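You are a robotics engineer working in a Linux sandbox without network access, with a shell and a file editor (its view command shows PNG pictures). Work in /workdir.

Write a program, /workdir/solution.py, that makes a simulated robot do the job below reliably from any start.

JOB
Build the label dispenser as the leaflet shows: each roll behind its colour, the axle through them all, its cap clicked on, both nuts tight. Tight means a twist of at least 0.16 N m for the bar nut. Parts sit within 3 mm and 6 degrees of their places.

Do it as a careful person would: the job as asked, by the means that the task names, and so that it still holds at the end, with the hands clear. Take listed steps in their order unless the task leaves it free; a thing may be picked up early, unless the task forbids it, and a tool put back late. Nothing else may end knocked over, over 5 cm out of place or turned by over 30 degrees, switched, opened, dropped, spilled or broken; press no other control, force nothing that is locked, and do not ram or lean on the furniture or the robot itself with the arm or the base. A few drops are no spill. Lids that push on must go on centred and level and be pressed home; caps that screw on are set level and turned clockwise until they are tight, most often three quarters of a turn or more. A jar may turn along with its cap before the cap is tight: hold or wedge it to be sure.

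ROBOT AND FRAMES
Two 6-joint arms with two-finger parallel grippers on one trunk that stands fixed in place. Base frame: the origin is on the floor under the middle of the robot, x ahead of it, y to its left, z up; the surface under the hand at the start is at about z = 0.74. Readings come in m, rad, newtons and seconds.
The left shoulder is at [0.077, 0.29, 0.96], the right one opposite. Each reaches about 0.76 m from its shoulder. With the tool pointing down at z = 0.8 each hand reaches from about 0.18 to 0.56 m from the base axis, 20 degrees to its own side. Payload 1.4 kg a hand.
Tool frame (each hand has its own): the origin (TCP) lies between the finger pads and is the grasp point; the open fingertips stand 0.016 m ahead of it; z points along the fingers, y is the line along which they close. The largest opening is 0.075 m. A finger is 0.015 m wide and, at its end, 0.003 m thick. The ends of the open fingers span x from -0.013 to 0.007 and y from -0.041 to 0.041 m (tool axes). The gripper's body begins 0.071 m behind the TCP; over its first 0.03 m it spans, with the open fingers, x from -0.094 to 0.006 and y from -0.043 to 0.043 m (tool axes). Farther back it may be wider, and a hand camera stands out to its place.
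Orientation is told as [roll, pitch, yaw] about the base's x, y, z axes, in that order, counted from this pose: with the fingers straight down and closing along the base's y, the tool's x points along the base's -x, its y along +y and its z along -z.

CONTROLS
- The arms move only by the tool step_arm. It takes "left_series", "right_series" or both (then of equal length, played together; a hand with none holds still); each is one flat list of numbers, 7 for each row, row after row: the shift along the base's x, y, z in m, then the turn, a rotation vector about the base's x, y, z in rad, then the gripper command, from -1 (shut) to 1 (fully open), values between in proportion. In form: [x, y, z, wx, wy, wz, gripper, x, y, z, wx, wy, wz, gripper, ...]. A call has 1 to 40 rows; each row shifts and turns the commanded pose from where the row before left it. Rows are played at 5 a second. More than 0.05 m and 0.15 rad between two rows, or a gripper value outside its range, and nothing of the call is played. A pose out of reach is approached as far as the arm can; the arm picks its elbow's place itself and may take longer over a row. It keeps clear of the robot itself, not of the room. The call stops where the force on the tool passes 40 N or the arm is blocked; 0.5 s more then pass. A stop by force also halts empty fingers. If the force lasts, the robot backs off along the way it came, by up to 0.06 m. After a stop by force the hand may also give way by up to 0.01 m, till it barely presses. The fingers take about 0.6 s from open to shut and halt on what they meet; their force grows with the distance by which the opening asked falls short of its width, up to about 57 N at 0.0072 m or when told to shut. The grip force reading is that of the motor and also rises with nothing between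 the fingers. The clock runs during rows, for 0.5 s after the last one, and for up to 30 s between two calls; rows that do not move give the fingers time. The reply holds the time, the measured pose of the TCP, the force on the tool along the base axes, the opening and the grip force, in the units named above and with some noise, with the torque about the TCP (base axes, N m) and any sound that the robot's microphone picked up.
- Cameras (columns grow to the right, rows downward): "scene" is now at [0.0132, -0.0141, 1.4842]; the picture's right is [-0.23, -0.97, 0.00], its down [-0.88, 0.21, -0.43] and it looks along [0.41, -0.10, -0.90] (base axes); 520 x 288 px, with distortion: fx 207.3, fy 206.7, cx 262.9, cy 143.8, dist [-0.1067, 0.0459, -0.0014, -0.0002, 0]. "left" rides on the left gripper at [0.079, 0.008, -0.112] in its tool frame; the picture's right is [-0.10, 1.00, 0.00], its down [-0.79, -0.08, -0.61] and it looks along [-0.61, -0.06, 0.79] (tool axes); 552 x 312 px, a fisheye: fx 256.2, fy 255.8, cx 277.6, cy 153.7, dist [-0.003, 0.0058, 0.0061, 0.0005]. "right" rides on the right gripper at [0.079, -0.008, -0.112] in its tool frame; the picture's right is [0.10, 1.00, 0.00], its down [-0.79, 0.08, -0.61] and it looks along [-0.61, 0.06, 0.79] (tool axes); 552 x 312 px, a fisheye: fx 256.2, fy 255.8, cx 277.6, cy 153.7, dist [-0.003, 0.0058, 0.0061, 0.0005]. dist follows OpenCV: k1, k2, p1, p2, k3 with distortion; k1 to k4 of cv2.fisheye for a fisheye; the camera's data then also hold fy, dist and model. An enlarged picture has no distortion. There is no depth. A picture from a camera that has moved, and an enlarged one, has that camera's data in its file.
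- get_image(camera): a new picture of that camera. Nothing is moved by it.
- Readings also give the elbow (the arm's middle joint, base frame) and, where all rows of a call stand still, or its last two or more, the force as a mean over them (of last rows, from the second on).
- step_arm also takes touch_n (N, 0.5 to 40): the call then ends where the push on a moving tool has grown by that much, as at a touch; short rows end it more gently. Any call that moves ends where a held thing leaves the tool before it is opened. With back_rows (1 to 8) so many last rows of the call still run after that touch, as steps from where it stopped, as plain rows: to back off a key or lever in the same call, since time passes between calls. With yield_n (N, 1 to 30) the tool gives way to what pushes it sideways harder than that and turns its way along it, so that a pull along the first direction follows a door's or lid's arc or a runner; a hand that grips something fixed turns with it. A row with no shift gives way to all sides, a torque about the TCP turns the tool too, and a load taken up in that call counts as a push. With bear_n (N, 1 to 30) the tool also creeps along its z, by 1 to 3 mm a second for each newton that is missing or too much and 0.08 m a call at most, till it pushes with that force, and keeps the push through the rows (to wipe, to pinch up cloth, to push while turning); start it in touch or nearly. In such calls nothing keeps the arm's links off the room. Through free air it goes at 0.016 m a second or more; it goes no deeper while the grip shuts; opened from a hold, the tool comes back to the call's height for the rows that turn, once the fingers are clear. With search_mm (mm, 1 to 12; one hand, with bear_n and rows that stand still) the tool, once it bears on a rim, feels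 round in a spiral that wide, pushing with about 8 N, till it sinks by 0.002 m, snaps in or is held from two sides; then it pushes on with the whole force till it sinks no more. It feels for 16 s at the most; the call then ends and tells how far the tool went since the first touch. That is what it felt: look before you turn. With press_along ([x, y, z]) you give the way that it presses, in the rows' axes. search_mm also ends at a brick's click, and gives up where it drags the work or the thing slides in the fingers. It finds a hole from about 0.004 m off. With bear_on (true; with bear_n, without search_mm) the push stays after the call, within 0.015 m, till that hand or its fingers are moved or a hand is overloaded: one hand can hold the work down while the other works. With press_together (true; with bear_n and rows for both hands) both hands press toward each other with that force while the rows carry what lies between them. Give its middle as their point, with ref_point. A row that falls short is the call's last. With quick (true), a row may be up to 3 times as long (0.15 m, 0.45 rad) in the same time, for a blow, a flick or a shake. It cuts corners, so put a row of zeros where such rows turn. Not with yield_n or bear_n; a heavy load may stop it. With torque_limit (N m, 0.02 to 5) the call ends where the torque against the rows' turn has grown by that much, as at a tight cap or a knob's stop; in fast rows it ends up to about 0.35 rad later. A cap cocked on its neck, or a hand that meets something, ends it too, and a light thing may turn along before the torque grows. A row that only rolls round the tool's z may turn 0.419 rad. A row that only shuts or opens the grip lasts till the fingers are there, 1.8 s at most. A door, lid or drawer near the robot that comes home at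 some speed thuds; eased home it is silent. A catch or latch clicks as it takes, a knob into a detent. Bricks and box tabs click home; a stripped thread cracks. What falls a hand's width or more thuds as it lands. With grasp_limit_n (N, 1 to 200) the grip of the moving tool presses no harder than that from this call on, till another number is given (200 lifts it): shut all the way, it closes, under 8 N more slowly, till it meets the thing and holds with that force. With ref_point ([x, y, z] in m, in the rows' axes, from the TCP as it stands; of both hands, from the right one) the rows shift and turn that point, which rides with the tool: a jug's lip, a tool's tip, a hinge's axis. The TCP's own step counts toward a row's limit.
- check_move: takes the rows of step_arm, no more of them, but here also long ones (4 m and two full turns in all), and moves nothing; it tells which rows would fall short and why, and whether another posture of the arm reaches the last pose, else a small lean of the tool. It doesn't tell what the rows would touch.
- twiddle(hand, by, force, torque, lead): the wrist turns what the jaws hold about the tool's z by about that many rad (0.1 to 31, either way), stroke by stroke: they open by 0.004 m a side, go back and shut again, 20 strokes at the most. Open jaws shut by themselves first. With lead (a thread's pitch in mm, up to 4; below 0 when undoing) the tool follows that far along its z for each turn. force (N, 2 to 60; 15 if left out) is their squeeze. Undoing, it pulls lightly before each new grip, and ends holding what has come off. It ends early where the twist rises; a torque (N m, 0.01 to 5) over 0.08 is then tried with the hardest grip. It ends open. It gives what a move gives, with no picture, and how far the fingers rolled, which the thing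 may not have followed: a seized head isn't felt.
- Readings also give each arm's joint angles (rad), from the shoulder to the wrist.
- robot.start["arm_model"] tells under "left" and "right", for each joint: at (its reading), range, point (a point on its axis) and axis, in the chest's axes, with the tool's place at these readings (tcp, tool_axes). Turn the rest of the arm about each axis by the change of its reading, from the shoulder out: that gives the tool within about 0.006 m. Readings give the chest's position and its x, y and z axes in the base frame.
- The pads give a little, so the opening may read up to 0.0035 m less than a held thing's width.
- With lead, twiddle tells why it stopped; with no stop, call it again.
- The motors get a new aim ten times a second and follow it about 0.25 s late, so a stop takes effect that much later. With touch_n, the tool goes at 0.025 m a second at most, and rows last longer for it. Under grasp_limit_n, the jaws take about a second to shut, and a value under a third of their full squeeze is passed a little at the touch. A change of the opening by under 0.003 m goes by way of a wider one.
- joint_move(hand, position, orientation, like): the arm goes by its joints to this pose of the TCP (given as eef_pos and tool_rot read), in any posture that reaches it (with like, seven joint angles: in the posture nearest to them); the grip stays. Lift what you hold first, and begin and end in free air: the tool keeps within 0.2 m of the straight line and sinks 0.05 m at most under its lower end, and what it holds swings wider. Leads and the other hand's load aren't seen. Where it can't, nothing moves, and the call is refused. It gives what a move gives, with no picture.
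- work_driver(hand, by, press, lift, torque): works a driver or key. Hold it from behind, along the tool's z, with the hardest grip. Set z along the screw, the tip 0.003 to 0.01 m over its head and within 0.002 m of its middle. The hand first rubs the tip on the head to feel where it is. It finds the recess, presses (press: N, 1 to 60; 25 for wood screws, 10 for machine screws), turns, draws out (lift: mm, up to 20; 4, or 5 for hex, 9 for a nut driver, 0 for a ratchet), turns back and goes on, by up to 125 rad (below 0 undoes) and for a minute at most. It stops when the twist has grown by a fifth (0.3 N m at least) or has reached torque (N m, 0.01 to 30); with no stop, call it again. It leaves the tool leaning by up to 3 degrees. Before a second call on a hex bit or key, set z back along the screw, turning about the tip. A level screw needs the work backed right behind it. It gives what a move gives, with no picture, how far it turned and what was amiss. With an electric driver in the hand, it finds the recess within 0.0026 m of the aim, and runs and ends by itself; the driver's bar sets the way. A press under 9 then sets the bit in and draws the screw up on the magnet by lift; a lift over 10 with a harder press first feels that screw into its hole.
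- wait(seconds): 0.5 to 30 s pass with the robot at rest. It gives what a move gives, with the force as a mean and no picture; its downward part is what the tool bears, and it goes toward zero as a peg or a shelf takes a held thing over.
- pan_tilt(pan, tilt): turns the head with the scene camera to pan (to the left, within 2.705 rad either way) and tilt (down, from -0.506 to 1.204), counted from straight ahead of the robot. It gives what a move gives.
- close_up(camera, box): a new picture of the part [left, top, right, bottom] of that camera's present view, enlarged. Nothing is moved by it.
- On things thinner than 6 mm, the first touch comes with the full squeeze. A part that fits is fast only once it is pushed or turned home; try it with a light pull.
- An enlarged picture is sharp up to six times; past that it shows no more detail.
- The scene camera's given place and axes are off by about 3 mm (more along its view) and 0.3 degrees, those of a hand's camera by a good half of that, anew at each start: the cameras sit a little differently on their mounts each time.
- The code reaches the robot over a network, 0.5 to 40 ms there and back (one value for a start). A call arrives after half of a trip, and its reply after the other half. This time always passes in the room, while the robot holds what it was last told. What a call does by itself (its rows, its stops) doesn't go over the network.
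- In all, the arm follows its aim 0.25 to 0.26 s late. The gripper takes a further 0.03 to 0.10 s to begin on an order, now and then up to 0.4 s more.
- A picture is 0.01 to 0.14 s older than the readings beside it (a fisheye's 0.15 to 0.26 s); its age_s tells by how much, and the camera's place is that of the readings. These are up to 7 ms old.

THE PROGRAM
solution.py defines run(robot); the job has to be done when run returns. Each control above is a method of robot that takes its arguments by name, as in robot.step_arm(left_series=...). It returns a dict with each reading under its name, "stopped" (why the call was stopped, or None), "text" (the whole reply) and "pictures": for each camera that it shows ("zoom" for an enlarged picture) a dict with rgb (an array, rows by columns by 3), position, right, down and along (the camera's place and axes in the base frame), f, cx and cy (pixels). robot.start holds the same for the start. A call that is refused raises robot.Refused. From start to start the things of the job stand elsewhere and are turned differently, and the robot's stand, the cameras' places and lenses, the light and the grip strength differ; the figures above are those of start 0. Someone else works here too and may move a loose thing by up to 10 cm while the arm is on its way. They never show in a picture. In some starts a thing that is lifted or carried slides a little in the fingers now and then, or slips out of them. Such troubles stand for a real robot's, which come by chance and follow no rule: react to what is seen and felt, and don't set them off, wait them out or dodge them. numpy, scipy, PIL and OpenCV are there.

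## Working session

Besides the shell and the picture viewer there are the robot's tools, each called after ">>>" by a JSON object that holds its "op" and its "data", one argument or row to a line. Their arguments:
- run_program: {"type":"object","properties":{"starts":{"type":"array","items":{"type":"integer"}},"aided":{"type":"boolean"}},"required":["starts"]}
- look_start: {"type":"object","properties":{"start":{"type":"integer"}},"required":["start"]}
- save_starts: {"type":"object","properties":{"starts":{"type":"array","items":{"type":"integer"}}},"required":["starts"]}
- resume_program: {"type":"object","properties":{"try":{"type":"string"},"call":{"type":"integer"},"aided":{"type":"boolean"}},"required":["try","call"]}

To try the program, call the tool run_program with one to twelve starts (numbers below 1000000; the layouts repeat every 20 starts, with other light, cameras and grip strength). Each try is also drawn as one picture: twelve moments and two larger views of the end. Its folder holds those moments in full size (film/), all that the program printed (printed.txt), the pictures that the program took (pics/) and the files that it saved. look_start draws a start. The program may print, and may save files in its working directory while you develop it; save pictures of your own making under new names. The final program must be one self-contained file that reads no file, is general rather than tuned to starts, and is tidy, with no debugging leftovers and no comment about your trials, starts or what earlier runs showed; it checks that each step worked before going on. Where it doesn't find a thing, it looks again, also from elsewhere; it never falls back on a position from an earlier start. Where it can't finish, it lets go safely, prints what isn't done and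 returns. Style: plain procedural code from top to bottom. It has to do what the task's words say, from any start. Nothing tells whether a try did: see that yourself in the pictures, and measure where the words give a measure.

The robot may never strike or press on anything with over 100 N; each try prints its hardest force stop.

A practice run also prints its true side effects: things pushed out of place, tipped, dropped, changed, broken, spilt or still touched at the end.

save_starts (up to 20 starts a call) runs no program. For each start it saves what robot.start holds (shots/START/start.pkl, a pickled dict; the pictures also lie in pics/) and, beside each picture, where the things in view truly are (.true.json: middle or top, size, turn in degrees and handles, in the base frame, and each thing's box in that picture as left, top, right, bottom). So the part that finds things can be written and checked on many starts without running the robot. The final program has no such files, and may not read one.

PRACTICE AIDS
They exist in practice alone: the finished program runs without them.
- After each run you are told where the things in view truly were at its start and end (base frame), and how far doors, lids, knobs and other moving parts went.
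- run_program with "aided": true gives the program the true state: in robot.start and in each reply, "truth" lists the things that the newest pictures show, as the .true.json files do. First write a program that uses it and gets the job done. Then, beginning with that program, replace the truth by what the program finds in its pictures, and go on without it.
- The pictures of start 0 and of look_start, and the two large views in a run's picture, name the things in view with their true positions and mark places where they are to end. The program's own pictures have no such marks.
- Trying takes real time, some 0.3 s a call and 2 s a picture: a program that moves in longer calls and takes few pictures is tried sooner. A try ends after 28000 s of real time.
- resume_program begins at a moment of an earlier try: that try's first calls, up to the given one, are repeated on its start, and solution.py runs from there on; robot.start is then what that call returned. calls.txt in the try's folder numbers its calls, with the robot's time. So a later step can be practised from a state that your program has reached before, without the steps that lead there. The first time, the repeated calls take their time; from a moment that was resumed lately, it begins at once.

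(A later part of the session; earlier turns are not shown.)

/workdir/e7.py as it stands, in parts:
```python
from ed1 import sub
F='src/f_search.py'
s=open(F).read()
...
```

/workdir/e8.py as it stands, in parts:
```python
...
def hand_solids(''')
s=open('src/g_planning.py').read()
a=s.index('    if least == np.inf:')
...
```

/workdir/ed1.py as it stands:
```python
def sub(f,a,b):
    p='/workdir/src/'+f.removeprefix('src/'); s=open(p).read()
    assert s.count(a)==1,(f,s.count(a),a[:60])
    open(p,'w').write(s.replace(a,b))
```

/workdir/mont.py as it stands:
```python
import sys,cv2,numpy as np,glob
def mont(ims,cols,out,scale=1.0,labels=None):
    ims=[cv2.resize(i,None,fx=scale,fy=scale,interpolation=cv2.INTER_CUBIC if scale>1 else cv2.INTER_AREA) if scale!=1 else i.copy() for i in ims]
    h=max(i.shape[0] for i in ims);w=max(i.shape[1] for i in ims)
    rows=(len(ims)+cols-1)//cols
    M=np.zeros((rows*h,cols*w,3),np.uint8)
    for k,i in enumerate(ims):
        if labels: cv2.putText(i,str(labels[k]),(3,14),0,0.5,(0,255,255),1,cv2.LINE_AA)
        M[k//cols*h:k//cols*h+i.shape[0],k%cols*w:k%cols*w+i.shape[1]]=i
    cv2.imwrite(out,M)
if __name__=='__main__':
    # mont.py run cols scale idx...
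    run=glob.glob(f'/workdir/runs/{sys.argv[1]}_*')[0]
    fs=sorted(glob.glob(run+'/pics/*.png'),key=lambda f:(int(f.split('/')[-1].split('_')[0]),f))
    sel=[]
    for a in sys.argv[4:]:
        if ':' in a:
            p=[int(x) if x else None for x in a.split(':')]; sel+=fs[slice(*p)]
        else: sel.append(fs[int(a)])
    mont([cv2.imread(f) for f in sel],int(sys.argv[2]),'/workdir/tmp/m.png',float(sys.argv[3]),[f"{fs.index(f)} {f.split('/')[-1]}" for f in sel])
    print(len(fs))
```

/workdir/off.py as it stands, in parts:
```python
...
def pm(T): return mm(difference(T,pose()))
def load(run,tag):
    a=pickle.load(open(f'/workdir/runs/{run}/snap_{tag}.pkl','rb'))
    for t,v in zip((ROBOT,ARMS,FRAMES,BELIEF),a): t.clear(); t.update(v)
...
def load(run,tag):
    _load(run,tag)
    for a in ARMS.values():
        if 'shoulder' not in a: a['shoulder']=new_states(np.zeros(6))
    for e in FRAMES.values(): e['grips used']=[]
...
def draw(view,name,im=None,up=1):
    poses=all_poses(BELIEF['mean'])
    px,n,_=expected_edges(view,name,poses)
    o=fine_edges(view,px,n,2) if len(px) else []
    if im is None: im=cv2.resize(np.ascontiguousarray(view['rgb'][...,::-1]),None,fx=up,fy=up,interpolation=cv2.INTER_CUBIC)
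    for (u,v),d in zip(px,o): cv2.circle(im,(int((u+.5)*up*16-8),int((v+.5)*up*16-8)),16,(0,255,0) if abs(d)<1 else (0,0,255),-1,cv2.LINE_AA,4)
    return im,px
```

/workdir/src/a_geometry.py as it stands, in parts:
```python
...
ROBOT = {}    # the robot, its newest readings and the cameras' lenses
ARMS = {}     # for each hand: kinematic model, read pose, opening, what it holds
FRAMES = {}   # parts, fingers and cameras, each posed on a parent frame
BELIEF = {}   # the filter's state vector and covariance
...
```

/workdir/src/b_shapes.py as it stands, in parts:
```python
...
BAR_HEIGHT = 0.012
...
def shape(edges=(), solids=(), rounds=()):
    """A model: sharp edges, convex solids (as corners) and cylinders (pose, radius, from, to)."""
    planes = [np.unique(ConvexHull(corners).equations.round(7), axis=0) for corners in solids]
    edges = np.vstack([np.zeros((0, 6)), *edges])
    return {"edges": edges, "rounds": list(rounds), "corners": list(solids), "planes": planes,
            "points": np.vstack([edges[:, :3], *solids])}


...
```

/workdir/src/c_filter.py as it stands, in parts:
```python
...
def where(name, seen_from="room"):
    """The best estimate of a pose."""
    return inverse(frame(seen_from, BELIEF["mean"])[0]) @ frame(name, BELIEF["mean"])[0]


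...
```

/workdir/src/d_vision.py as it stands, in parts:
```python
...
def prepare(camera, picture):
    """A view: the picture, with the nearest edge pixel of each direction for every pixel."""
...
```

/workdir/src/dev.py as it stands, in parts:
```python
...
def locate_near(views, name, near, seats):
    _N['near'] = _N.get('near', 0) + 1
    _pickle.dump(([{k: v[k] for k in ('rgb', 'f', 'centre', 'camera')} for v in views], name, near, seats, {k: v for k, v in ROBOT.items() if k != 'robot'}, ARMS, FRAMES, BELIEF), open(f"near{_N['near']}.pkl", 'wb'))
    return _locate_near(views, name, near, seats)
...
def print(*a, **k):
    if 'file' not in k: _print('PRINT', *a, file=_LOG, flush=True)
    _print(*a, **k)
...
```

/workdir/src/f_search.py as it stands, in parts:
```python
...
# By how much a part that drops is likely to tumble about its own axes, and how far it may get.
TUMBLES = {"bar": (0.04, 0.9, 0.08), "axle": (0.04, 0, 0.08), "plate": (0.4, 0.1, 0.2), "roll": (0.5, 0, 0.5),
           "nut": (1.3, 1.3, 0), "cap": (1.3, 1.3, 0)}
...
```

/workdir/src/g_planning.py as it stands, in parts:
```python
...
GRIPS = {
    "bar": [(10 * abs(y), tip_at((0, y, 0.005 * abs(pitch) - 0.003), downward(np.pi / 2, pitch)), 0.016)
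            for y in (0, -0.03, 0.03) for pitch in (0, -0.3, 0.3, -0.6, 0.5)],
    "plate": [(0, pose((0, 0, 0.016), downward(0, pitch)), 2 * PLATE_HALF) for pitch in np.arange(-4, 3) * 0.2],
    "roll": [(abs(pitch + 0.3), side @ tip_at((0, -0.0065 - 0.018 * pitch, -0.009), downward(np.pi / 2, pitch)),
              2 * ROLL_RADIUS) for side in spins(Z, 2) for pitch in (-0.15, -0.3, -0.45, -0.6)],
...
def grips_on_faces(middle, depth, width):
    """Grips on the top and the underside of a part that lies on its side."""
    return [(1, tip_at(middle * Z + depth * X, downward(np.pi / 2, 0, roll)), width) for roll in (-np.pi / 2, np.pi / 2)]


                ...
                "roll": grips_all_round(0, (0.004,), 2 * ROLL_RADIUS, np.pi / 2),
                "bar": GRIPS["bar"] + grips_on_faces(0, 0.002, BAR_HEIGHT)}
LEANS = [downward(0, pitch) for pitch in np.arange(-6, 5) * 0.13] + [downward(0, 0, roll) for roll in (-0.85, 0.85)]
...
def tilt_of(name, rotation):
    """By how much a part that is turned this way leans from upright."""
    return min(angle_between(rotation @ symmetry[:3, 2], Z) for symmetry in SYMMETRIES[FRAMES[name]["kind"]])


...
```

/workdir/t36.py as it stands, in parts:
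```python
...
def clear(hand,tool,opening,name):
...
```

```bash
cd /workdir; cat src/dev.py off.py; ls runs/029_start3/*.pkl runs/029_start6/*.pkl runs/029_start8/*.pkl
```

```text
# ---- development hooks
import time as _time, pickle as _pickle, os as _os
np.set_printoptions(precision=2, suppress=True, linewidth=200)
_LOG = open('log.txt', 'w')
_T0 = _time.time()
_N = {'calls': 0, 'fit': 0}
def log(*a):
    print(*a, file=_LOG, flush=True)
def mm(v):
    v = np.asarray(v, float)
    return np.r_[v[:3] * 1e3, np.degrees(v[3:])].round(2)
def pm(T):
    return mm(difference(T, pose()))
class _Counted:
    def __init__(s, robot): s._r = robot; s.start = robot.start; s.Refused = robot.Refused
    def __getattr__(s, k):
        f = getattr(s._r, k)
        def g(**kw):
            r = f(**kw); _N['calls'] += 1
            if 'truth' in r: ROBOT['truth'] = r['truth']
            if k not in ('close_up', 'get_image'):
                h = kw.get('hand') or ('left' if 'left_series' in kw else 'right')
                extra = [l for l in r['text'].split('\n') if not l.startswith(('t:', 'left_', 'right_', 'chest', 'head pan', 'left joints', 'right joints'))]
                n = len(kw.get(h + '_series', [])) // 7
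                tot = np.reshape(kw.get(h + '_series', [0] * 7), (-1, 7)).sum(0)
                log(f"#{_N['calls']} t={r.get('t')} {k} {h} n={n} d={mm(tot[:6])}", {a: b for a, b in kw.items() if 'series' not in a and a != 'hand'} or '', 'p', r.get(h + '_eef_pos'), 'F', r.get(h + '_wrist_force'), 'M', r.get(h + '_moment'), 'gap', r.get(h + '_finger_gap'), ' | '.join(extra))
            return r
        return g
_set_up = set_up
def set_up(robot):
    _set_up(_Counted(robot))
_fit = fit
def overlay(view, name, poses, col, im):
    px = expected_edges(view, name, poses)[0]
    for u, v in px: cv2.circle(im, (int(u * 16), int(v * 16)), 14, col, -1, cv2.LINE_AA, 4)
    return im
_os.makedirs('fits', exist_ok=True); _os.makedirs('dump', exist_ok=True)
def dump(name, views, a):
    for v in views:
        if 'id' not in v:
            v['id'] = _N['view'] = _N.get('view', 0) + 1
            cv2.imwrite(f"dump/v{v['id']}.png", v['rgb'][..., ::-1], [cv2.IMWRITE_PNG_COMPRESSION, 1])
    used = np.flatnonzero(sum(np.abs(frame(n, BELIEF['mean'])[1]).sum(0) for n in [name, 'base'] + [v['camera'] for v in views]))
    _pickle.dump((name, a, [{k: v[k] for k in ('id', 'f', 'centre', 'camera')} for v in views], ARMS, FRAMES, BELIEF['mean'], used, BELIEF['cov'][np.ix_(used, used)]), open(f"dump/f{_N['fit'] + 1}.pkl", 'wb'))
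def fit(name, views, *a, **k):
    before = all_poses(BELIEF['mean']); FRAMES[name].pop('match', None); t0 = _time.time()
    big = views[0]['size'].max() > 1000
    if not big: dump(name, views, a)
    ok = _fit(name, views, *a, **k)
    after = all_poses(BELIEF['mean']); _N['fit'] += 1
    m = FRAMES[name].get('match', {})
    c = views[0]['camera']
    d = difference(before[c] @ inverse(after[c]) @ after[name], before[name])
    log(f"   fit{_N['fit']} {name} {[v['camera'][0] for v in views]} {'ok' if ok else 'FAIL'}", ' '.join(f'{b:.3g}' for b in m.values()), 'moved', mm(d).round(1))
    for i, v in enumerate(views if ok or not big else []):
        if big and _N.get('big') == (name, round(ok, 1)): continue
        _N['big'] = name, round(ok, 1)
        im = np.ascontiguousarray(v['rgb'][..., ::-1])
        overlay(v, name, after, (0, 255, 0) if ok else (0, 0, 255), im)
        cv2.imwrite(f"fits/{_N['fit']:04d}_{i}.jpg", im)
    return ok
def snap(tag):
    ROBOT['ncalls'] = _N['calls']
    _pickle.dump(({k: v for k, v in ROBOT.items() if k != 'robot'}, ARMS, FRAMES, BELIEF), open(f'snap_{tag}.pkl', 'wb'))
    log('SNAP', tag, 'call', _N['calls'], 'wall', round(_time.time() - _T0), 'cpu', round(_time.process_time()))
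def restore(robot, path):
    a, b, c, d = _pickle.load(open(path, 'rb'))
    for t, v in ((ROBOT, a), (ARMS, b), (FRAMES, c), (BELIEF, d)):
        t.clear(); t.update(v)
    ROBOT['robot'] = _Counted(robot)
    if 'stands' not in ROBOT:
        W = pose((0.085, -0.004, -0.003)); ROBOT['stands'] = [('axle stand', W)] + [('plate stand', pose((-0.025, 0.184 + 0.037 * k, 0.024))) for k in range(7)]
    _N['calls'] = ROBOT.get('ncalls', 0)
def truth_parts(robot):
    T = robot.start['truth']
    bar = [t for t in T if t['name'] == 'guide bar'][0]['centre']
    O = np.array([bar[0] - 0.137, bar[1], 0.771])
    set_frame('base', 'room', pose(O), [0.003, 0.003, 0.003, 1e-4, 1e-4, 0.01], 'base')
    n = 0
    for t in sorted(T, key=lambda t: t['centre'][1]):
        c = np.array(t['centre']) - O; s = [0.002, 0.002, 0.001, 0.01, 0.01, 0.01]
        if t['name'] in ('divider', 'end plate'):
            n += 1; set_frame(f'plate {n}', 'base', pose(c + 0.008 * Z), s, 'plate'); FRAMES[f'plate {n}']['dark'] = t['name'] == 'end plate'
        elif 'roll' in t['name']: set_frame(t['name'].split()[0] + ' roll', 'base', pose(c), s, 'roll')
        else:
            k = {'axle': 'axle', 'guide bar': 'bar', 'axle cap': 'cap'}[t['name']]; set_frame(k, 'base', pose(c), s, k)


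KEEP = []
def keepv(tag, v):
    KEEP.append((tag, {k: v[k] for k in ('rgb', 'f', 'centre', 'camera')}, all_poses(BELIEF['mean']), {h: ARMS[h]['gap'] for h in HANDS}))
    _pickle.dump(KEEP, open('keep.pkl', 'wb'))


_nudge = nudge
def nudge(hand, goal, *a, **k):
    return _nudge(hand, goal, *a, **k)
_locate_near = locate_near
def locate_near(views, name, near, seats):
    _N['near'] = _N.get('near', 0) + 1
    _pickle.dump(([{k: v[k] for k in ('rgb', 'f', 'centre', 'camera')} for v in views], name, near, seats, {k: v for k, v in ROBOT.items() if k != 'robot'}, ARMS, FRAMES, BELIEF), open(f"near{_N['near']}.pkl", 'wb'))
    return _locate_near(views, name, near, seats)
def _wrap(fn):
    def g(*a, **k):
        t = _time.time()
        def sh(x): return pm(x) if isinstance(x, np.ndarray) and x.shape == (4, 4) else x if isinstance(x, (str, float, int)) else '.'
        log('>>', fn.__name__, *[sh(x) for x in a])
        r = fn(*a, **k)
        if fn.__name__ == 'plan_turn': log('   turn', r['hand'], round(r['cost'], 2), r['width'], 'tilt', round(np.degrees(tilt_of(a[0], where(a[0])[:3, :3]))), '->', round(np.degrees(tilt_of(a[0], r['spot'][:3, :3]))), 'from', pm(r['start'] @ r['grip'] @ pose(rotation=TOOL_DOWN)), 'to', pm(r['spot'] @ r['grip'] @ pose(rotation=TOOL_DOWN)), round(_time.time() - t, 1))
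        if fn.__name__ == 'inspect': log('   INSPECT', a[0], r, pm(where(a[0], 'base')), 'tilt', round(np.degrees(tilt_of(a[0], where(a[0])[:3, :3]))), FRAMES[a[0]].get('match'), 'fit', _N['fit'], round(_time.time() - t, 1))
        if fn.__name__ == 'plan_route' and r: log('   plan', r['hand'], round(r['cost'], 2), 'relay' in r, 'from', pm(r['start'] @ r['grip'] @ pose(rotation=TOOL_DOWN)), 'to', pm(where('base') @ r['end'] @ r['grip'] @ pose(rotation=TOOL_DOWN)), round(_time.time() - t, 1))
        if fn.__name__ in ('feel_along', 'steer', 'press_cap'): log('  ', fn.__name__, '->', round(r * 1e3, 2) if fn.__name__ == 'steer' else r)
        return r
    return g
for _f in ('plan_turn', 'inspect', 'set_down', 'plan_route', 'take', 'feed_axle', 'place', 'feel_along', 'steer', 'leave', 'put_in', 'screw_on', 'watch', 'find', 'withdraw', 'stand_down', 'start_axle', 'push_axle_home', 'click_cap', 'press_cap', 'calibrate', 'survey', 'put_back'):
    if _f in globals(): globals()[_f] = _wrap(globals()[_f])
_check_hold = check_hold
def check_hold(hand, seat, *a, **k):
    _check_hold(hand, seat, *a, **k)
    log('      at', mm(difference(where(ARMS[hand]['holds'], 'base'), seat)))
_sits = sits
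def sits(name, seat, *a):
    r = _sits(name, seat, *a); log('   sits', name, r, mm(difference(where(name, 'base'), seat))); return r

def tr(pic=True):
    if 'truth' not in ROBOT and 'truth' not in ROBOT['robot'].start: return
    if pic: ROBOT['robot'].get_image(camera='scene')
    T = ROBOT['truth']; y0 = ROBOT.get('y0', 0.0)
    def row(sel, off):
        out = []
        for t in sorted(T, key=lambda t: -t['centre'][1]):
            if sel(t['name']):
                y = (t['centre'][1] - y0) * 1e3
                out.append(f"{(y - off + 17) % 34 - 17:+.0f}/{(t['centre'][2] * 1e3) % 100:.0f}/{t['tilt']}")
        return ' '.join(out)
    log('   TRUE plates', row(lambda n: n in ('divider', 'end plate'), 0), ' rolls', row(lambda n: 'roll' in n, 17), [(t['name'], t['centre'], t['tilt']) for t in T if 'axle' in t['name']])
    if 'axle' in FRAMES: log('      est axle', pm(where('axle', 'base')))


_persist = persist
def persist(step, *a):
    r = _persist(step, *a)
    ROBOT['nstep'] = ROBOT.get('nstep', 0) + 1
    if ROBOT['nstep'] in (10, 16, 17, 18): tr()
    snap(f"s{ROBOT['nstep']}")
    return r
_survey = survey
def survey():
    T = ROBOT['robot'].start.get('truth')
    _survey()
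    ROBOT['y0'] = round(where('base')[1, 3] / 0.05) * 0.05
    log('BASE', pm(where('base')))
    for n in PARTS: log('PART', n, FRAMES[n]['lost'], pm(where(n, 'base')))
    snap('s0')
_print = print
def print(*a, **k):
    if 'file' not in k: _print('PRINT', *a, file=_LOG, flush=True)
    _print(*a, **k)
def resume(robot, path):
    restore(robot, path)
    to_do = ROBOT['steps'][ROBOT.get('nstep', 0):]
    return [(s[0], globals()[s[1]], *s[2:]) for s in to_do]
_steps = steps
def steps():
    r = _steps()
    names = {id(v): k for k, v in globals().items() if not k.startswith('_')}
    ROBOT['steps'] = [(s[0], names[id(s[1])], *s[2:]) for s in r]
    snap('s0')
    return r
# offline harness: load library + snapshot + tiles
import pickle,glob,sys,time,os
import numpy as np
for p in sorted(glob.glob('/workdir/src/[a-z]_*.py')): exec(open(p).read())
from mont import mont
np.set_printoptions(precision=2,suppress=True,linewidth=200)
def log(*a): print(*a)
def mm(v):
    v=np.asarray(v,float); return np.r_[v[:3]*1e3,np.degrees(v[3:])].round(2)
def pm(T): return mm(difference(T,pose()))
def load(run,tag):
    a=pickle.load(open(f'/workdir/runs/{run}/snap_{tag}.pkl','rb'))
    for t,v in zip((ROBOT,ARMS,FRAMES,BELIEF),a): t.clear(); t.update(v)
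def asview(v): return prepare(v['camera'].split()[0],dict(rgb=v['rgb'],f=v['f'],cx=v['centre'][0],cy=v['centre'][1]))

_load=load
def load(run,tag):
    _load(run,tag)
    for a in ARMS.values():
        if 'shoulder' not in a: a['shoulder']=new_states(np.zeros(6))
    for e in FRAMES.values(): e['grips used']=[]
def put_arm(h,goal):
    r,ang,room=reading_for(h,goal); ARMS[h].update(read=r,angles=ang)
def tiles_of(run):
    import json
    out=[]
    for f in sorted(glob.glob(f'/workdir/runs/{run}/pics/*_zoom.png'),key=lambda f:int(f.split('/')[-1].split('_')[0])):
        j=json.load(open(f[:-4]+'.json'))
        if j['position'][2]<1.3: break
        out.append(dict(rgb=cv2.imread(f)[...,::-1].copy(),f=j['f'],cx=j['cx'],cy=j['cy']))
    return out
def draw(view,name,im=None,up=1):
    poses=all_poses(BELIEF['mean'])
    px,n,_=expected_edges(view,name,poses)
    o=fine_edges(view,px,n,2) if len(px) else []
    if im is None: im=cv2.resize(np.ascontiguousarray(view['rgb'][...,::-1]),None,fx=up,fy=up,interpolation=cv2.INTER_CUBIC)
    for (u,v),d in zip(px,o): cv2.circle(im,(int((u+.5)*up*16-8),int((v+.5)*up*16-8)),16,(0,255,0) if abs(d)<1 else (0,0,255),-1,cv2.LINE_AA,4)
    return im,px
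runs/029_start3/near1.pkl
runs/029_start3/near2.pkl
runs/029_start3/near3.pkl
runs/029_start3/near4.pkl
runs/029_start3/near5.pkl
runs/029_start3/near6.pkl
runs/029_start3/near7.pkl
runs/029_start3/snap_s0.pkl
runs/029_start6/near1.pkl
runs/029_start6/near2.pkl
runs/029_start6/near3.pkl
runs/029_start6/near4.pkl
runs/029_start6/near5.pkl
runs/029_start6/near6.pkl
runs/029_start6/near7.pkl
runs/029_start6/snap_s0.pkl
runs/029_start8/near1.pkl
runs/029_start8/near2.pkl
runs/029_start8/near3.pkl
runs/029_start8/near4.pkl
runs/029_start8/near5.pkl
runs/029_start8/near6.pkl
runs/029_start8/near7.pkl
runs/029_start8/near8.pkl
runs/029_start8/snap_s0.pkl
```

```bash
cd /workdir; cat src/b_shapes.py
```

```text
# ---------------------------------------------------------------- the kit and the hands (metres)

BOARD_HEIGHT = 0.009
BOARD_FRONT, BOARD_BACK, BOARD_HALF = -0.113, 0.163, 0.428
BASE_HEIGHT = 0.022
BASE_FRONT, BASE_BACK, BASE_HALF = -0.068, 0.040, 0.145
SLOT_PITCH, SLOT_DEPTH = 0.034, 0.014
STUD_X, STUD_Y, STUD_HEIGHT, WASHER_HEIGHT = -0.052, 0.128, 0.0226, 0.0016
BAR_HEIGHT = 0.012
PLATE_RADIUS, PLATE_FOOT, PLATE_HALF, PLATE_HOLE = 0.028, 0.044, 0.0025, 0.0063
AXLE_HEIGHT = PLATE_FOOT - SLOT_DEPTH
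AXLE_HALF, KNOB_LENGTH = 0.121, 0.020
ROLL_RADIUS, ROLL_HALF = 0.027, 0.012
NUT_HEIGHT, NUT_BOSS, NUT_PITCH = 0.017, 0.005, 0.001
CAP_HALF = 0.010
FINGER_TIP = 0.0156
ALONG_Y = pose(rotation=turn(-np.pi / 2 * X))


def polyline(corners, step=0.003, closed=False):
    """Edge samples, each a point and a direction, along straight lines."""
    corners = np.array(corners, float)
    ends = np.roll(corners, -1, axis=0) if closed else corners[1:]
    samples = []
    for start, end in zip(corners, ends):
        count = max(1, round(np.linalg.norm(end - start) / step))
        along = (np.arange(count)[:, None] + 0.5) / count
        samples.append(np.hstack([start + along * (end - start), np.tile(unit(end - start), (count, 1))]))
    return np.vstack(samples)


def ring(radius, centre, count=32):
    """Edge samples on a circle about the z axis."""
    angles = np.linspace(0, 2 * np.pi, count, endpoint=False)
    outward = np.c_[np.cos(angles), np.sin(angles), 0 * angles]
    return np.hstack([np.array(centre) + radius * outward, np.cross(Z, outward)])


def placed(matrix, edges):
    return np.hstack([apply(matrix, edges[:, :3]), edges[:, 3:] @ matrix[:3, :3].T])


def rectangle(xs, ys, z):
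    return [(xs[0], ys[0], z), (xs[1], ys[0], z), (xs[1], ys[1], z), (xs[0], ys[1], z)]


def box(xs, ys, zs):
    return np.array(list(itertools.product(xs, ys, zs)), float)


def turned_body(profile, count=24):
    """Corners of a body of revolution about z, given as (radius, height) pairs."""
    return np.vstack([ring(radius, (0, 0, height), count)[:, :3] for radius, height in profile])


def shape(edges=(), solids=(), rounds=()):
    """A model: sharp edges, convex solids (as corners) and cylinders (pose, radius, from, to)."""
    planes = [np.unique(ConvexHull(corners).equations.round(7), axis=0) for corners in solids]
    edges = np.vstack([np.zeros((0, 6)), *edges])
    return {"edges": edges, "rounds": list(rounds), "corners": list(solids), "planes": planes,
            "points": np.vstack([edges[:, :3], *solids])}


def base_shape():
    outline = (BASE_FRONT, BASE_BACK), (-BASE_HALF, BASE_HALF)
    edges = [polyline(rectangle(*outline, 0), 0.004, True)]
    solids, rounds = [box(*outline, (-BASE_HEIGHT, 0))], []
    for y in np.arange(-3, 4) * SLOT_PITCH:
        edges.append(polyline(rectangle((-0.0285, 0.0285), (y - 0.003, y + 0.003), 0), 0.003, True))
    for y, side in itertools.product(np.arange(-2.5, 3) * SLOT_PITCH, (-1, 1)):
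        section = [(0.006, 0), (0.0195, 0), (0.0205, 0.011)]
        solids.append(np.array([(side * x, y + half, z) for x, z in section for half in (-0.01, 0.01)]))
    for y in (-STUD_Y, STUD_Y):
        stud = pose((STUD_X, y, 0))
        edges.append(ring(0.008, (STUD_X, y, WASHER_HEIGHT), 16))
        solids.append(apply(stud, turned_body([(0.003, 0), (0.003, STUD_HEIGHT)], 12)))
        rounds.append((stud, 0.003, 0.004, STUD_HEIGHT - 0.002))
    return shape(edges, solids, rounds)


def bar_shape():
    outline, top = ((-0.008, 0.008), (-0.14, 0.14)), BAR_HEIGHT / 2
    edges = [polyline(rectangle(*outline, z), 0.004, True) for z in (-top, top)]
    edges += [polyline([(x, y, -top), (x, y, top)]) for x, y in itertools.product(*outline)]
    edges += [ring(0.0036, (0, y, z), 16) for y in (-STUD_Y, STUD_Y) for z in (-top, top)]
    return shape(edges, [box(*outline, (-top, top))])


def plate_shape():
    """The origin is the middle of the hole; the plate's thickness lies along y."""
    arc = [(PLATE_RADIUS * np.cos(a), PLATE_RADIUS * np.sin(a)) for a in np.linspace(0, np.pi, 11)]
    outline = arc + [(-PLATE_RADIUS, -PLATE_FOOT), (PLATE_RADIUS, -PLATE_FOOT)]
    faces = [np.array([(x, y, z) for x, z in outline]) for y in (-PLATE_HALF, PLATE_HALF)]
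    edges = [polyline(face, 0.0025, True) for face in faces]
    edges += [polyline([faces[0][k], faces[1][k]], 0.001) for k in (-2, -1)]
    edges += [placed(ALONG_Y, ring(PLATE_HOLE, (0, 0, y), 20)) for y in (-PLATE_HALF, PLATE_HALF)]
    return shape(edges, [np.vstack(faces)])


def roll_shape():
    edges = [placed(ALONG_Y, ring(radius, (0, 0, y), count))
             for y in (-ROLL_HALF, ROLL_HALF) for radius, count in ((ROLL_RADIUS, 64), (0.012, 20))]
    body = turned_body([(ROLL_RADIUS, -ROLL_HALF), (ROLL_RADIUS, ROLL_HALF)])
    return shape(edges, [apply(ALONG_Y, body)], [(ALONG_Y, ROLL_RADIUS, -ROLL_HALF, ROLL_HALF)])


def axle_shape():
    """The tip points along y."""
    neck, cone = KNOB_LENGTH - AXLE_HALF, AXLE_HALF - 0.007
    knob = [(0.012, 0.001 - AXLE_HALF), (0.012, neck)]
    edges = [placed(ALONG_Y, ring(radius, (0, 0, y), 32)) for radius, y in knob]
    edges.append(placed(ALONG_Y, ring(0.002, (0, 0, AXLE_HALF), 12)))
    bodies = [turned_body(knob), turned_body([(0.005, neck), (0.005, cone), (0.002, AXLE_HALF)], 16)]
    rounds = [(ALONG_Y, 0.012, knob[0][1], neck), (ALONG_Y, 0.005, neck, cone)]
    return shape(edges, [apply(ALONG_Y, body) for body in bodies], rounds)


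def nut_shape():
    """The origin is the middle of the underside."""
    head = [(0.0118, NUT_BOSS + 0.0004), (0.0118, NUT_HEIGHT - 0.001), (0.0109, NUT_HEIGHT)]
    boss = [(0.0073, 0), (0.0073, NUT_BOSS)]
    edges = [ring(radius, (0, 0, z), 40) for radius, z in head[:2]]
    edges += [ring(0.0033, (0, 0, NUT_HEIGHT), 32), ring(0.0033, (0, 0, 0), 20), ring(0.0073, (0, 0, 0), 20)]
    return shape(edges, [turned_body(head), turned_body(boss)], [(pose(), 0.012, head[0][1], head[1][1])])


def cap_shape():
    """The closed end points along z."""
    profile = [(0.012, -CAP_HALF), (0.012, CAP_HALF - 0.002), (0.010, CAP_HALF)]
    edges = [ring(radius, (0, 0, z), 40) for radius, z in profile]
    return shape(edges, [turned_body(profile)], [(pose(), 0.012, -CAP_HALF, CAP_HALF - 0.002)])


def finger_shape(side):
    """One finger in tool axes, with its pad in the plane y = 0."""
    mirror = np.array([1, side, 1])
    tip = box((-0.0057, 0.0058), (0, 0.0029), (FINGER_TIP,)) * mirror
    knee = box((-0.0291, 0.0056), (0, 0.0079), (-0.0105,)) * mirror
    waist = box((-0.057, 0.0062), (0, 0.0182), (-0.038,)) * mirror
    flare = box((-0.088, 0.0065), (0, 0.0235), (-0.05,)) * mirror
    root = box((-0.088, 0.007), (0, 0.0305), (-0.071,)) * mirror
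    edges = [polyline([tip[2], tip[0], knee[0]], 0.001),
             polyline([tip[3], knee[3], 0.7 * knee[3] + 0.3 * root[3]], 0.001)]
    return shape(edges, [np.vstack([tip, knee]), np.vstack([knee, waist]), np.vstack([waist, flare, root])])


def hand_shape():
    """The gripper's body, rail and motor in tool axes."""
    motor = apply(pose((-0.044, 0, 0)), turned_body([(0.032, -0.19), (0.032, -0.09)], 12))
    rail = box((-0.005, 0.007), (-0.048, 0.048), (-0.071, -0.061))
    return shape([], [box((-0.094, 0.006), (-0.048, 0.048), (-0.101, -0.071)), rail, motor])


SHAPES = {"base": base_shape(), "bar": bar_shape(), "plate": plate_shape(), "roll": roll_shape(),
          "axle": axle_shape(), "nut": nut_shape(), "cap": cap_shape(), "hand": hand_shape(),
          "finger -1": finger_shape(-1), "finger 1": finger_shape(1), "none": shape(),
          "heels": shape([], [box((-0.09, -0.07), (-0.036, 0.036), (-0.071, -0.05))]),
          "camera": shape([], [box((-0.012, 0.012), (-0.012, 0.012), (-0.028, -0.002))]),
          "axle stand": shape([], [box((-0.01, 0.01), ys, (-0.019, 0.004))
                                   for ys in ((-0.076, -0.056), (0.063, 0.083))]),
          "plate stand": shape([], [box((-0.038, 0.038), (-0.022, 0.022), (-0.046, -0.031))]),
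          "board": shape([], [box((BOARD_FRONT - 0.003, BOARD_BACK + 0.003), (-BOARD_HALF - 0.003, BOARD_HALF + 0.003),
                                  (-BASE_HEIGHT - 2 * BOARD_HEIGHT, -BASE_HEIGHT))]),
          "trunk": shape([], [box((0, 0.19), (-0.3, 0.3), (0.6, 0.85))]),
          "leaflet": shape([], [box((0.205, 0.3), (-0.23, 0.23), (-BASE_HEIGHT, 0.3))])}
OBSTACLES = ("base", "bar", "plate", "roll", "axle", "nut", "cap", "leaflet")
```

```bash
cd /workdir; cat > nr.py <<'EOF'
# replay locate_near: python nr.py RUN k [k...]
import sys
exec(open('/workdir/off.py').read())
def load_near(run,k):
    views,name,near,seats,R,A,F,B=pickle.load(open(f'/workdir/runs/{run}/near{k}.pkl','rb'))
    for t,v in zip((ROBOT,ARMS,FRAMES,BELIEF),(R,A,F,B)): t.clear(); t.update(v)
    vs=[]
    for v in views:
        w=prepare('x',dict(rgb=v['rgb'],f=v['f'],cx=v['centre'][0],cy=v['centre'][1])); w['camera']=v['camera']; vs.append(w)
    return vs,name,near,seats
if __name__=='__main__':
    run=sys.argv[1]; ims=[]
    for k in sys.argv[2:]:
        vs,name,near,seats=load_near(run,k)
        t=time.time(); ok=locate_near(vs,name,near,seats)
        print(run,k,name,ok,pm(where(name,'base')),'tilt',round(np.degrees(tilt_of(name,where(name)[:3,:3]))),FRAMES[name].get('match'),round(time.time()-t,1))
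        for v in vs: ims.append(draw(v,name)[0])
    h=max(i.shape[0] for i in ims); w=max(i.shape[1] for i in ims)
    ims=[np.pad(i,((0,h-i.shape[0]),(0,w-i.shape[1]),(0,0))) for i in ims]
    cv2.imwrite('tmp/m.png',np.vstack([np.hstack(ims[i:i+2]) for i in range(0,len(ims),2)]))
EOF
OMP_NUM_THREADS=1 python nr.py 029_start3 1 7; python -c "
import cv2; print(cv2.imread('tmp/m.png').shape)"
```

```text
029_start3 1 bar True [ 134.24   31.23    3.14   -1.02 -102.43    0.9 ] tilt 78 {'share': np.float64(0.6666666666666666), 'count': 366, 'surprise': np.float64(0.9145214731365002)} 28.9
029_start3 7 bar True [191.38   3.14 -20.51   0.38  51.96   0.6 ] tilt 52 {'share': np.float64(0.9063545150501672), 'count': 299, 'surprise': np.float64(1.5362887012895552)} 32.9
(1104, 1104, 3)
```

View /workdir/tmp/m.png

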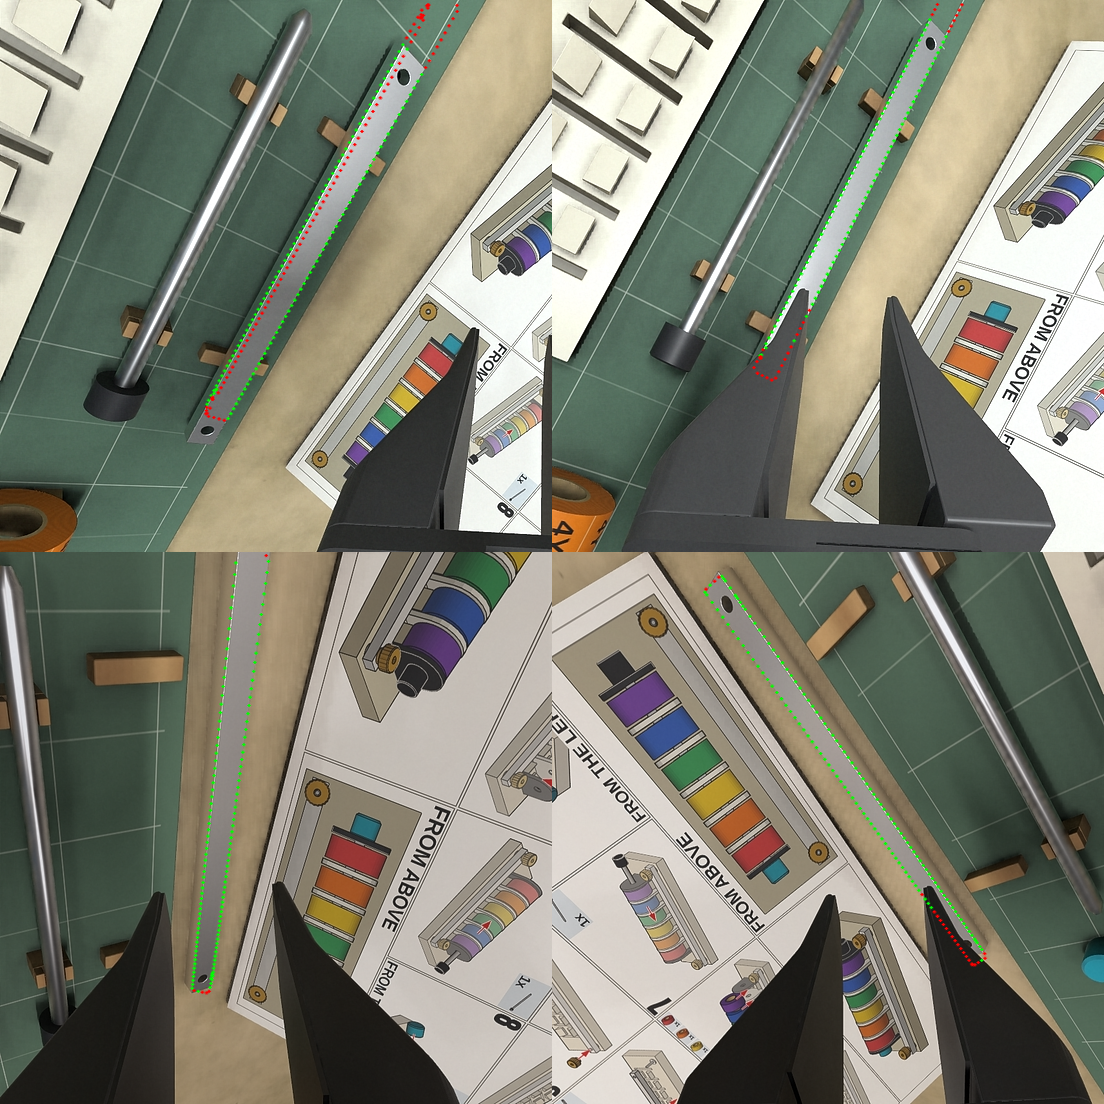

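```bash
cd /workdir; cat ed1.py; cat > e10.py <<'EOF'
from ed1 import sub
sub('src/f_search.py', '"bar": (0.04, 0.9, 0.08), "axle"', '"bar": (0.04, 0.03, 0.08), "axle"')
sub('src/g_planning.py', '''"bar": GRIPS["bar"] + grips_on_faces(0, 0.002, BAR_HEIGHT)}''', '''"bar": GRIPS["bar"]}''')
EOF
python e10.py; (OMP_NUM_THREADS=1 python nr.py 029_start3 1 2 4 6 7 > tmp/a.txt &  OMP_NUM_THREADS=1 python nr.py 029_start8 1 2 3 7 8 > tmp/b.txt; wait); cat tmp/a.txt tmp/b.txt | sed 's/np.float64//g' | cut -c1-200
```

```text
def sub(f,a,b):
    p='/workdir/src/'+f.removeprefix('src/'); s=open(p).read()
    assert s.count(a)==1,(f,s.count(a),a[:60])
    open(p,'w').write(s.replace(a,b))
029_start3 1 bar True [136.36  -0.6   -6.62  -0.12  -0.21   0.24] tilt 0 {'share': (0.662109375), 'count': 512, 'surprise': (1.2191857980627228)} 28.5
029_start3 2 bar True [ 131.32    4.43    9.52    0.44 -107.56    0.1 ] tilt 72 {'share': (0.6972972972972973), 'count': 370, 'surprise': (1.0405973950743297)} 23.1
029_start3 4 bar True [ 133.68  -30.93    1.94    1.81 -108.02   -0.89] tilt 72 {'share': (0.6490566037735849), 'count': 265, 'surprise': (1.1041483422396643)} 26.1
029_start3 6 bar True [189.5    0.95 -26.6    2.9    0.2  179.86] tilt 2 {'share': (0.7578125), 'count': 512, 'surprise': (1.243436784955889)} 27.9
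029_start3 7 bar True [190.29   0.92 -25.14  -0.23   0.89  -0.25] tilt 1 {'share': (0.8723404255319149), 'count': 470, 'surprise': (0.9650660987838058)} 32.1
029_start8 1 bar True [187.23  11.06 -10.77  -0.27 -12.99   0.06] tilt 13 {'share': (0.577639751552795), 'count': 483, 'surprise': (0.37060171516117446)} 31.3
029_start8 2 bar True [143.53  -1.53  -7.24  -0.02  -0.83  -1.46] tilt 1 {'share': (0.7253521126760564), 'count': 426, 'surprise': (1.1863730729995643)} 30.9
029_start8 3 bar False [142.47 -17.73  -1.46   0.93  73.28  -1.73] tilt 73 {'share': (0.4719387755102041), 'count': 392, 'surprise': (2.735343847784209)} 35.5
029_start8 7 bar True [141.12  -0.14   9.68   1.21  65.05  -0.56] tilt 65 {'share': (0.6895424836601307), 'count': 306, 'surprise': (3.8785733302666365)} 27.8
029_start8 8 bar True [177.43  -2.88 -20.84   0.61 -13.69   0.  ] tilt 14 {'share': (0.7392344497607656), 'count': 418, 'surprise': (1.1904530134657825)} 26.0
```

```bash
cd /workdir; cat src/j_assembly.py
```

```text
# ---------------------------------------------------------------- the steps of the leaflet

BAR_TOP = WASHER_HEIGHT + BAR_HEIGHT
BAR_SEAT = pose((STUD_X, 0, BAR_TOP - BAR_HEIGHT / 2))
STUDS = {"left": pose((STUD_X, STUD_Y, BAR_TOP)), "right": pose((STUD_X, -STUD_Y, BAR_TOP))}
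SLOTS = [pose((0, index * SLOT_PITCH, AXLE_HEIGHT)) for index in range(3, -4, -1)]
AXLE_DRAG = 0.0005   # by which the axle takes the rolls along
CRADLES = [shifted(slot, -(SLOT_PITCH / 2 + AXLE_DRAG) * Y) for slot in SLOTS[:-1]]
AXLE_PLAY = 0.001
AXLE_SEAT = shifted(SLOTS[-1], (AXLE_HALF - KNOB_LENGTH - PLATE_HALF - AXLE_PLAY / 2) * Y)
CAP_SEAT = shifted(AXLE_SEAT, (AXLE_HALF - 0.002) * Y) @ ALONG_Y
FIRST_FEED = 0.135   # how far the axle is fed in before the hand moves to its knob
NUT_START = 0.0065   # height over the bar at which a nut rests on the stud's thread
NUT_GRIP_FORCE, NUT_TORQUE = 42, 0.2
CAP_FORCE = 24       # the hardest push on the cap
CAP_RELAYS = [pose((0.08, y, CAP_HALF - BASE_HEIGHT)) for y in (0.2, 0.28)]


def free(seats):
    """The seats that no part takes up."""
    places = [where(name, "base")[:3, 3] for name in PARTS if name not in ("bar", "axle") and not FRAMES[name]["lost"]]
    return [seat for seat in seats if np.linalg.norm(np.array(places) - seat[:3, 3], axis=1).min() > 0.012]


def check_rest(hand, name):
    """Looks where a part has come to rest on the base."""
    views = [look(hand, corners_of(name), 0.04)]
    fit("base", views)
    views += side_views(hand, name) if name != "cap" else []
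    if not refit(name, views, np.diag([0.001, 0.001, 0.002, 0.02, 0.02, 0.02])):
        FRAMES[name]["lost"] = True
        raise Trouble(f"the {name} is not where it was put")


def leave(hand):
    name = ARMS[hand]["holds"]
    let_go(hand)
    rise(hand)
    check_rest(hand, name)


def fetch(name, seat, relays=(), grips=None, hands=HANDS, onward=0.0):
    """Picks a part up with a grip that suits its seat; tells the hand and the seat as it is to be taken."""
    kind = FRAMES[name]["kind"]
    for _ in range(6):
        if FRAMES[name]["parent"] not in HANDS:
            take(name, plan_route(name, seat, free(relays), grips or GRIPS[kind], hands, onward) or plan_turn(name))
        hand = FRAMES[name]["parent"]
        plan = ARMS[hand]["plan"]
        rise(hand)
        if "spot" in plan:
            set_down(hand, plan["spot"] @ where(hand, name))
            find(name)
        elif "relay" in plan:
            place(hand, plan["end"])
            leave(hand)
        else:
            return hand, plan["end"]
    raise Trouble(f"the {name} gets no nearer to its place")


def sits(name, seat, tolerance=0.003):
    """Whether a part rests at a seat, with its axis the right way."""
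    if FRAMES[name]["lost"] or FRAMES[name]["parent"] in HANDS:
        return False
    now, axis = where(name, "base"), 2 if FRAMES[name]["kind"] in ("nut", "cap") else 1
    along = abs(now[:3, axis] @ seat[:3, axis]) > np.cos(np.radians(6))
    return along and np.linalg.norm((now[:3, 3] - seat[:3, 3]) * (1, 1, 0.6)) < tolerance


def put_in(name, seat, relays=()):
    """Sets the bar, a plate or a roll in its place."""
    if FRAMES[name]["lost"]:
        find(name, free([seat, *relays]))
    if not sits(name, seat, 0.002):
        hand, end = fetch(name, seat, relays)
        place(hand, end)
        leave(hand)
    if not sits(name, seat, 0.0025 if name in ROLLS else 0.003):
        raise Trouble(f"the {name} does not sit right")
    set_frame(name, "base", seat, [0.0005, 0.001, 0.0005, 0.02, 0.005, 0.01])


def over_stud(hand, yaw, height, grip=GRIPS["nut"][0][1]):
    """The tool pose that holds a nut over the stud of a hand's side."""
    return where("base") @ STUDS[hand] @ pose(height * Z, turn(yaw * Z)) @ grip


def check_nut(name, hand):
    view = look(hand, apply(where("base"), STUDS[hand][:3, 3]), 0.06)
    fit("base", [view])
    if not fit(name, [view]):
        FRAMES[name]["lost"] = True
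        raise Trouble(f"the {name} has left its stud")


def start_nut(name, hand, yaw):
    """Leaves a hand gripping a nut that is on the stud of its side."""
    stud = STUDS[hand]
    relays = [shifted(stud, (y - stud[1, 3]) * Y) for y in (0, 0.04, -0.04, 0.08, -0.08)]
    if FRAMES[name]["lost"]:
        find(name, [shifted(stud, height * Z) for height in (0, NUT_START)] + free(relays))
    if sits(name, shifted(stud, NUT_START / 2 * Z), 0.004):
        start = where("base") @ stud @ pose(height_over(name, stud) * Z, turn(yaw * Z))
        take(name, {"hand": hand, "grip": GRIPS["nut"][0][1], "width": 0.024, "start": start})
    else:
        fetch(name, shifted(stud, NUT_START * Z), relays, GRIPS["nut"][:1], [hand])
        place(hand, stud @ pose(NUT_START * Z, turn(yaw * Z)))


def wind_up(hand, way, friction):
    """Turns on along a way, a little at a time, till the nut resists well; tells the twist beyond friction."""
    for step in itertools.pairwise(way[:6]):
        follow(hand, step, settle=3)
        twist = ROBOT["last"][hand + "_moment"][2] - friction
        if twist > 1.2 * NUT_TORQUE:
            break
    return twist


def screw_on(name, hand):
    """Turns a nut clockwise onto the stud of a hand's side, stroke by stroke, till it is tight."""
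    yaws = np.array([yaw for yaw in np.arange(3, -3, -0.13) if reading_for(hand, over_stud(hand, yaw, 0))[2] > 0.2])
    if len(yaws) < 10:
        raise Trouble(f"the {hand} hand cannot turn the {name}")
    start_nut(name, hand, yaws[2])
    stroke, grip, height = yaws[2:], where(hand, name), min(height_over(name, STUDS[hand]), NUT_START)
    release(hand, "base")
    free_twists = []
    for _ in range(30):
        heights = height + (stroke - stroke[0]) / (2 * np.pi) * NUT_PITCH
        way = [over_stud(hand, yaw, level, grip) for yaw, level in zip(stroke, heights)]
        stopped = follow(hand, way[:-2], torque_limit=NUT_TORQUE, grasp_limit_n=NUT_GRIP_FORCE)
        now = np.argmin([np.linalg.norm(difference(tool, where(hand))[3:]) for tool in way[:-2]])
        if not stopped:
            free_twists.append(ROBOT["last"][hand + "_moment"][2])
        twist = wind_up(hand, way[now:], np.median(free_twists or [0.05])) if stopped and height < 0.0025 else 0
        set_opening(hand, 0.036)
        set_frame(name, "base", shifted(STUDS[hand], heights[now] * Z), [0.0003, 0.0003, 0.001, 0.02, 0.02, 0.001])
        check_nut(name, hand)
        height = height_over(name, STUDS[hand])
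        log("STROKE", stopped, twist, height, pm(inverse(STUDS[hand]) @ where(name, "base")))
        if height < 0.0015 and twist > NUT_TORQUE:
            rise(hand)
            return
        back = [over_stud(hand, yaw, height) for yaw in yaws[yaws >= stroke[now]][::-1]]
        nudge(hand, back[0])
        follow(hand, back)
        steer(hand, lambda: over_stud(hand, yaws[0], height), lambda: check_nut(name, hand), 0.001, 2)
        set_opening(hand, 0, grasp_limit_n=NUT_GRIP_FORCE)
        stroke, grip = yaws, GRIPS["nut"][0][1]
    raise Trouble(f"the {name} does not get tight")


def check_end(hand, cameras, slide):
    """Finds anew the base's end on a hand's side, and the axle or cap that the hand holds there."""
    name, side = ARMS[hand]["holds"], 1 if hand == "left" else -1
    end = box((BASE_FRONT, BASE_BACK), (side * 0.09, side * BASE_HALF), (0,))
    part = apply(where(name), [(0, -AXLE_HALF, 0), (0, 0, 0)]) if name == "axle" else corners_of(name)
    views = [look(camera, np.vstack([apply(where("base"), end), part])) for camera in cameras]
    for camera, view in zip(cameras, views):
        if camera in HANDS:
            fit("base", [view])
    fit_held(hand, views, slide)


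def check_axle(second="scene"):
    check_end("right", ("right", second), 0.5)


def check_cap():
    check_end("left", ("left", "scene"), 1)


def axle_at():
    """How far the axle's middle is to the left of the base's."""
    return where("axle", "base")[1, 3]


def in_line(y):
    """The axle's pose when it lies along the plates' holes with its middle at y."""
    rotation = where("axle", "base")[:3, :3]
    return pose((0, y, AXLE_HEIGHT), turn(shortest_turn(rotation[:, 1], Y)) @ rotation)


def feed_axle(end):
    """Slides the held axle on to a place, keeping the hand in line so that the axle does not bind."""
    along = where("base")[:3, 1]
    for _ in range(12):
        tr()
        if axle_at() > end - 0.0012:
            return True
        distance = min(end - axle_at(), 0.034)
        nudge("right", tool_for("right", in_line(axle_at())))
        if feel_along("right", along, distance, 0.007, 0.007):
            shift_hand("right", -0.009 * along)
        check_axle()
    return False


def start_axle():
    """Feeds the axle in from the right by its shaft, till it rests in the plates by itself."""
    before = shifted(SLOTS[-1], -(AXLE_HALF + 0.008) * Y)
    seat = fetch("axle", before, hands=["right"], onward=FIRST_FEED + 0.003)[1]
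    travel("right", tool_for("right", seat))
    travel("left", viewpoint("left", apply(where("base"), (0, -0.15, AXLE_HEIGHT)), 0.33, -0.5, 0.5))
    observe_base("left")
    check_end("right", ("right", "left"), 3)
    move("right", tool_for("right", shifted(seat, -0.008 * Y), 0.004), 0.02)
    steer("right", lambda: tool_for("right", seat), lambda: check_axle("left"), 0.001, 8)
    travel("left", PARK["left"])
    if not feed_axle(before[1, 3] + FIRST_FEED):
        raise Trouble("the axle does not slide through")
    let_go("right")
    rise("right")


def is_threaded():
    """Whether the axle lies in the hole of the right end plate."""
    x, y, z = apply(where("base", "axle"), SLOTS[-1][:3, 3])
    return not FRAMES["axle"]["lost"] and np.hypot(x, z) < 0.01 and abs(y) < AXLE_HALF + 0.004


def push_axle_home():
    """Takes the axle through all plates and rolls; the right hand stays on its knob."""
    if FRAMES["axle"]["lost"]:
        find("axle", [pose((0, y, AXLE_HEIGHT)) for y in np.arange(-0.13, 0.005, 0.01)])
    if not is_threaded():
        start_axle()
    set_frame("axle", "base", pose((0, axle_at(), AXLE_HEIGHT)), [0.001, 0.002, 0.001, 0.01, 0, 0.01])
    now = where("axle", "base")
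    plan = plan_route("axle", now, (), GRIPS["knob"], ["right"], max(AXLE_SEAT[1, 3] - now[1, 3], 0.001))
    if not plan:
        raise Trouble("the right hand cannot get at the axle's knob")
    take("axle", {**plan, "start": where("base") @ plan["end"]})
    check_axle()
    if not feed_axle(AXLE_SEAT[1, 3] + AXLE_PLAY / 2):
        raise Trouble("the axle does not slide home")


def press_cap(distance):
    """Moves the cap onto the axle's tip, then presses with both hands till it clicks; tells whether it did."""
    along = where("base")[:3, 1]
    ROBOT["heard"], presses = "", 0
    feel_along("left", -along, distance, 0.003, 0.003)
    while "snap" not in ROBOT["heard"] and presses < 16 and along @ ROBOT["last"]["left_wrist_force"] < CAP_FORCE:
        shift_hand("right", 0.001 * along)
        shift_hand("left", -0.0015 * along)
        presses += 1
    if presses:
        shift_hand("left", 0.00075 * presses * along)
        shift_hand("right", -0.001 * presses * along)
        shift_hand("left", 0.00075 * presses * along)
    return "snap" in ROBOT["heard"] and "pop" not in ROBOT["heard"]


def click_cap():
    """Clicks the cap onto the axle's tip while the right hand holds the knob, then centres the axle."""
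    if FRAMES["cap"]["lost"]:
        find("cap", [CAP_SEAT])
    if not ARMS["right"]["holds"]:
        push_axle_home()
    before = shifted(fetch("cap", CAP_SEAT, CAP_RELAYS, hands=["left"])[1], 0.022 * Y)
    travel("left", tool_for("left", before))
    check_end("left", ("left", "scene"), 3)
    move("left", tool_for("left", shifted(before, 0.006 * Y), 0.004), 0.02)
    steer("left", lambda: tool_for("left", before), check_cap, 0.001, 8)
    if not press_cap(0.025):
        raise Trouble("the cap does not click on")
    leave("left")
    tr()
    for _ in range(3):
        miss = CAP_SEAT[1, 3] - where("cap", "base")[1, 3]
        if abs(miss) > 0.0008:
            shift_hand("right", np.clip(miss, -0.003, 0.003) * where("base")[:3, 1])
            check_rest("left", "cap")
    let_go("right")
    rise("right")
    check_rest("left", "cap")
    if "pop" in ROBOT["heard"] or not sits("cap", CAP_SEAT, 0.004):
        FRAMES["cap"]["lost"] = True
        raise Trouble("the cap has not stayed on")
```

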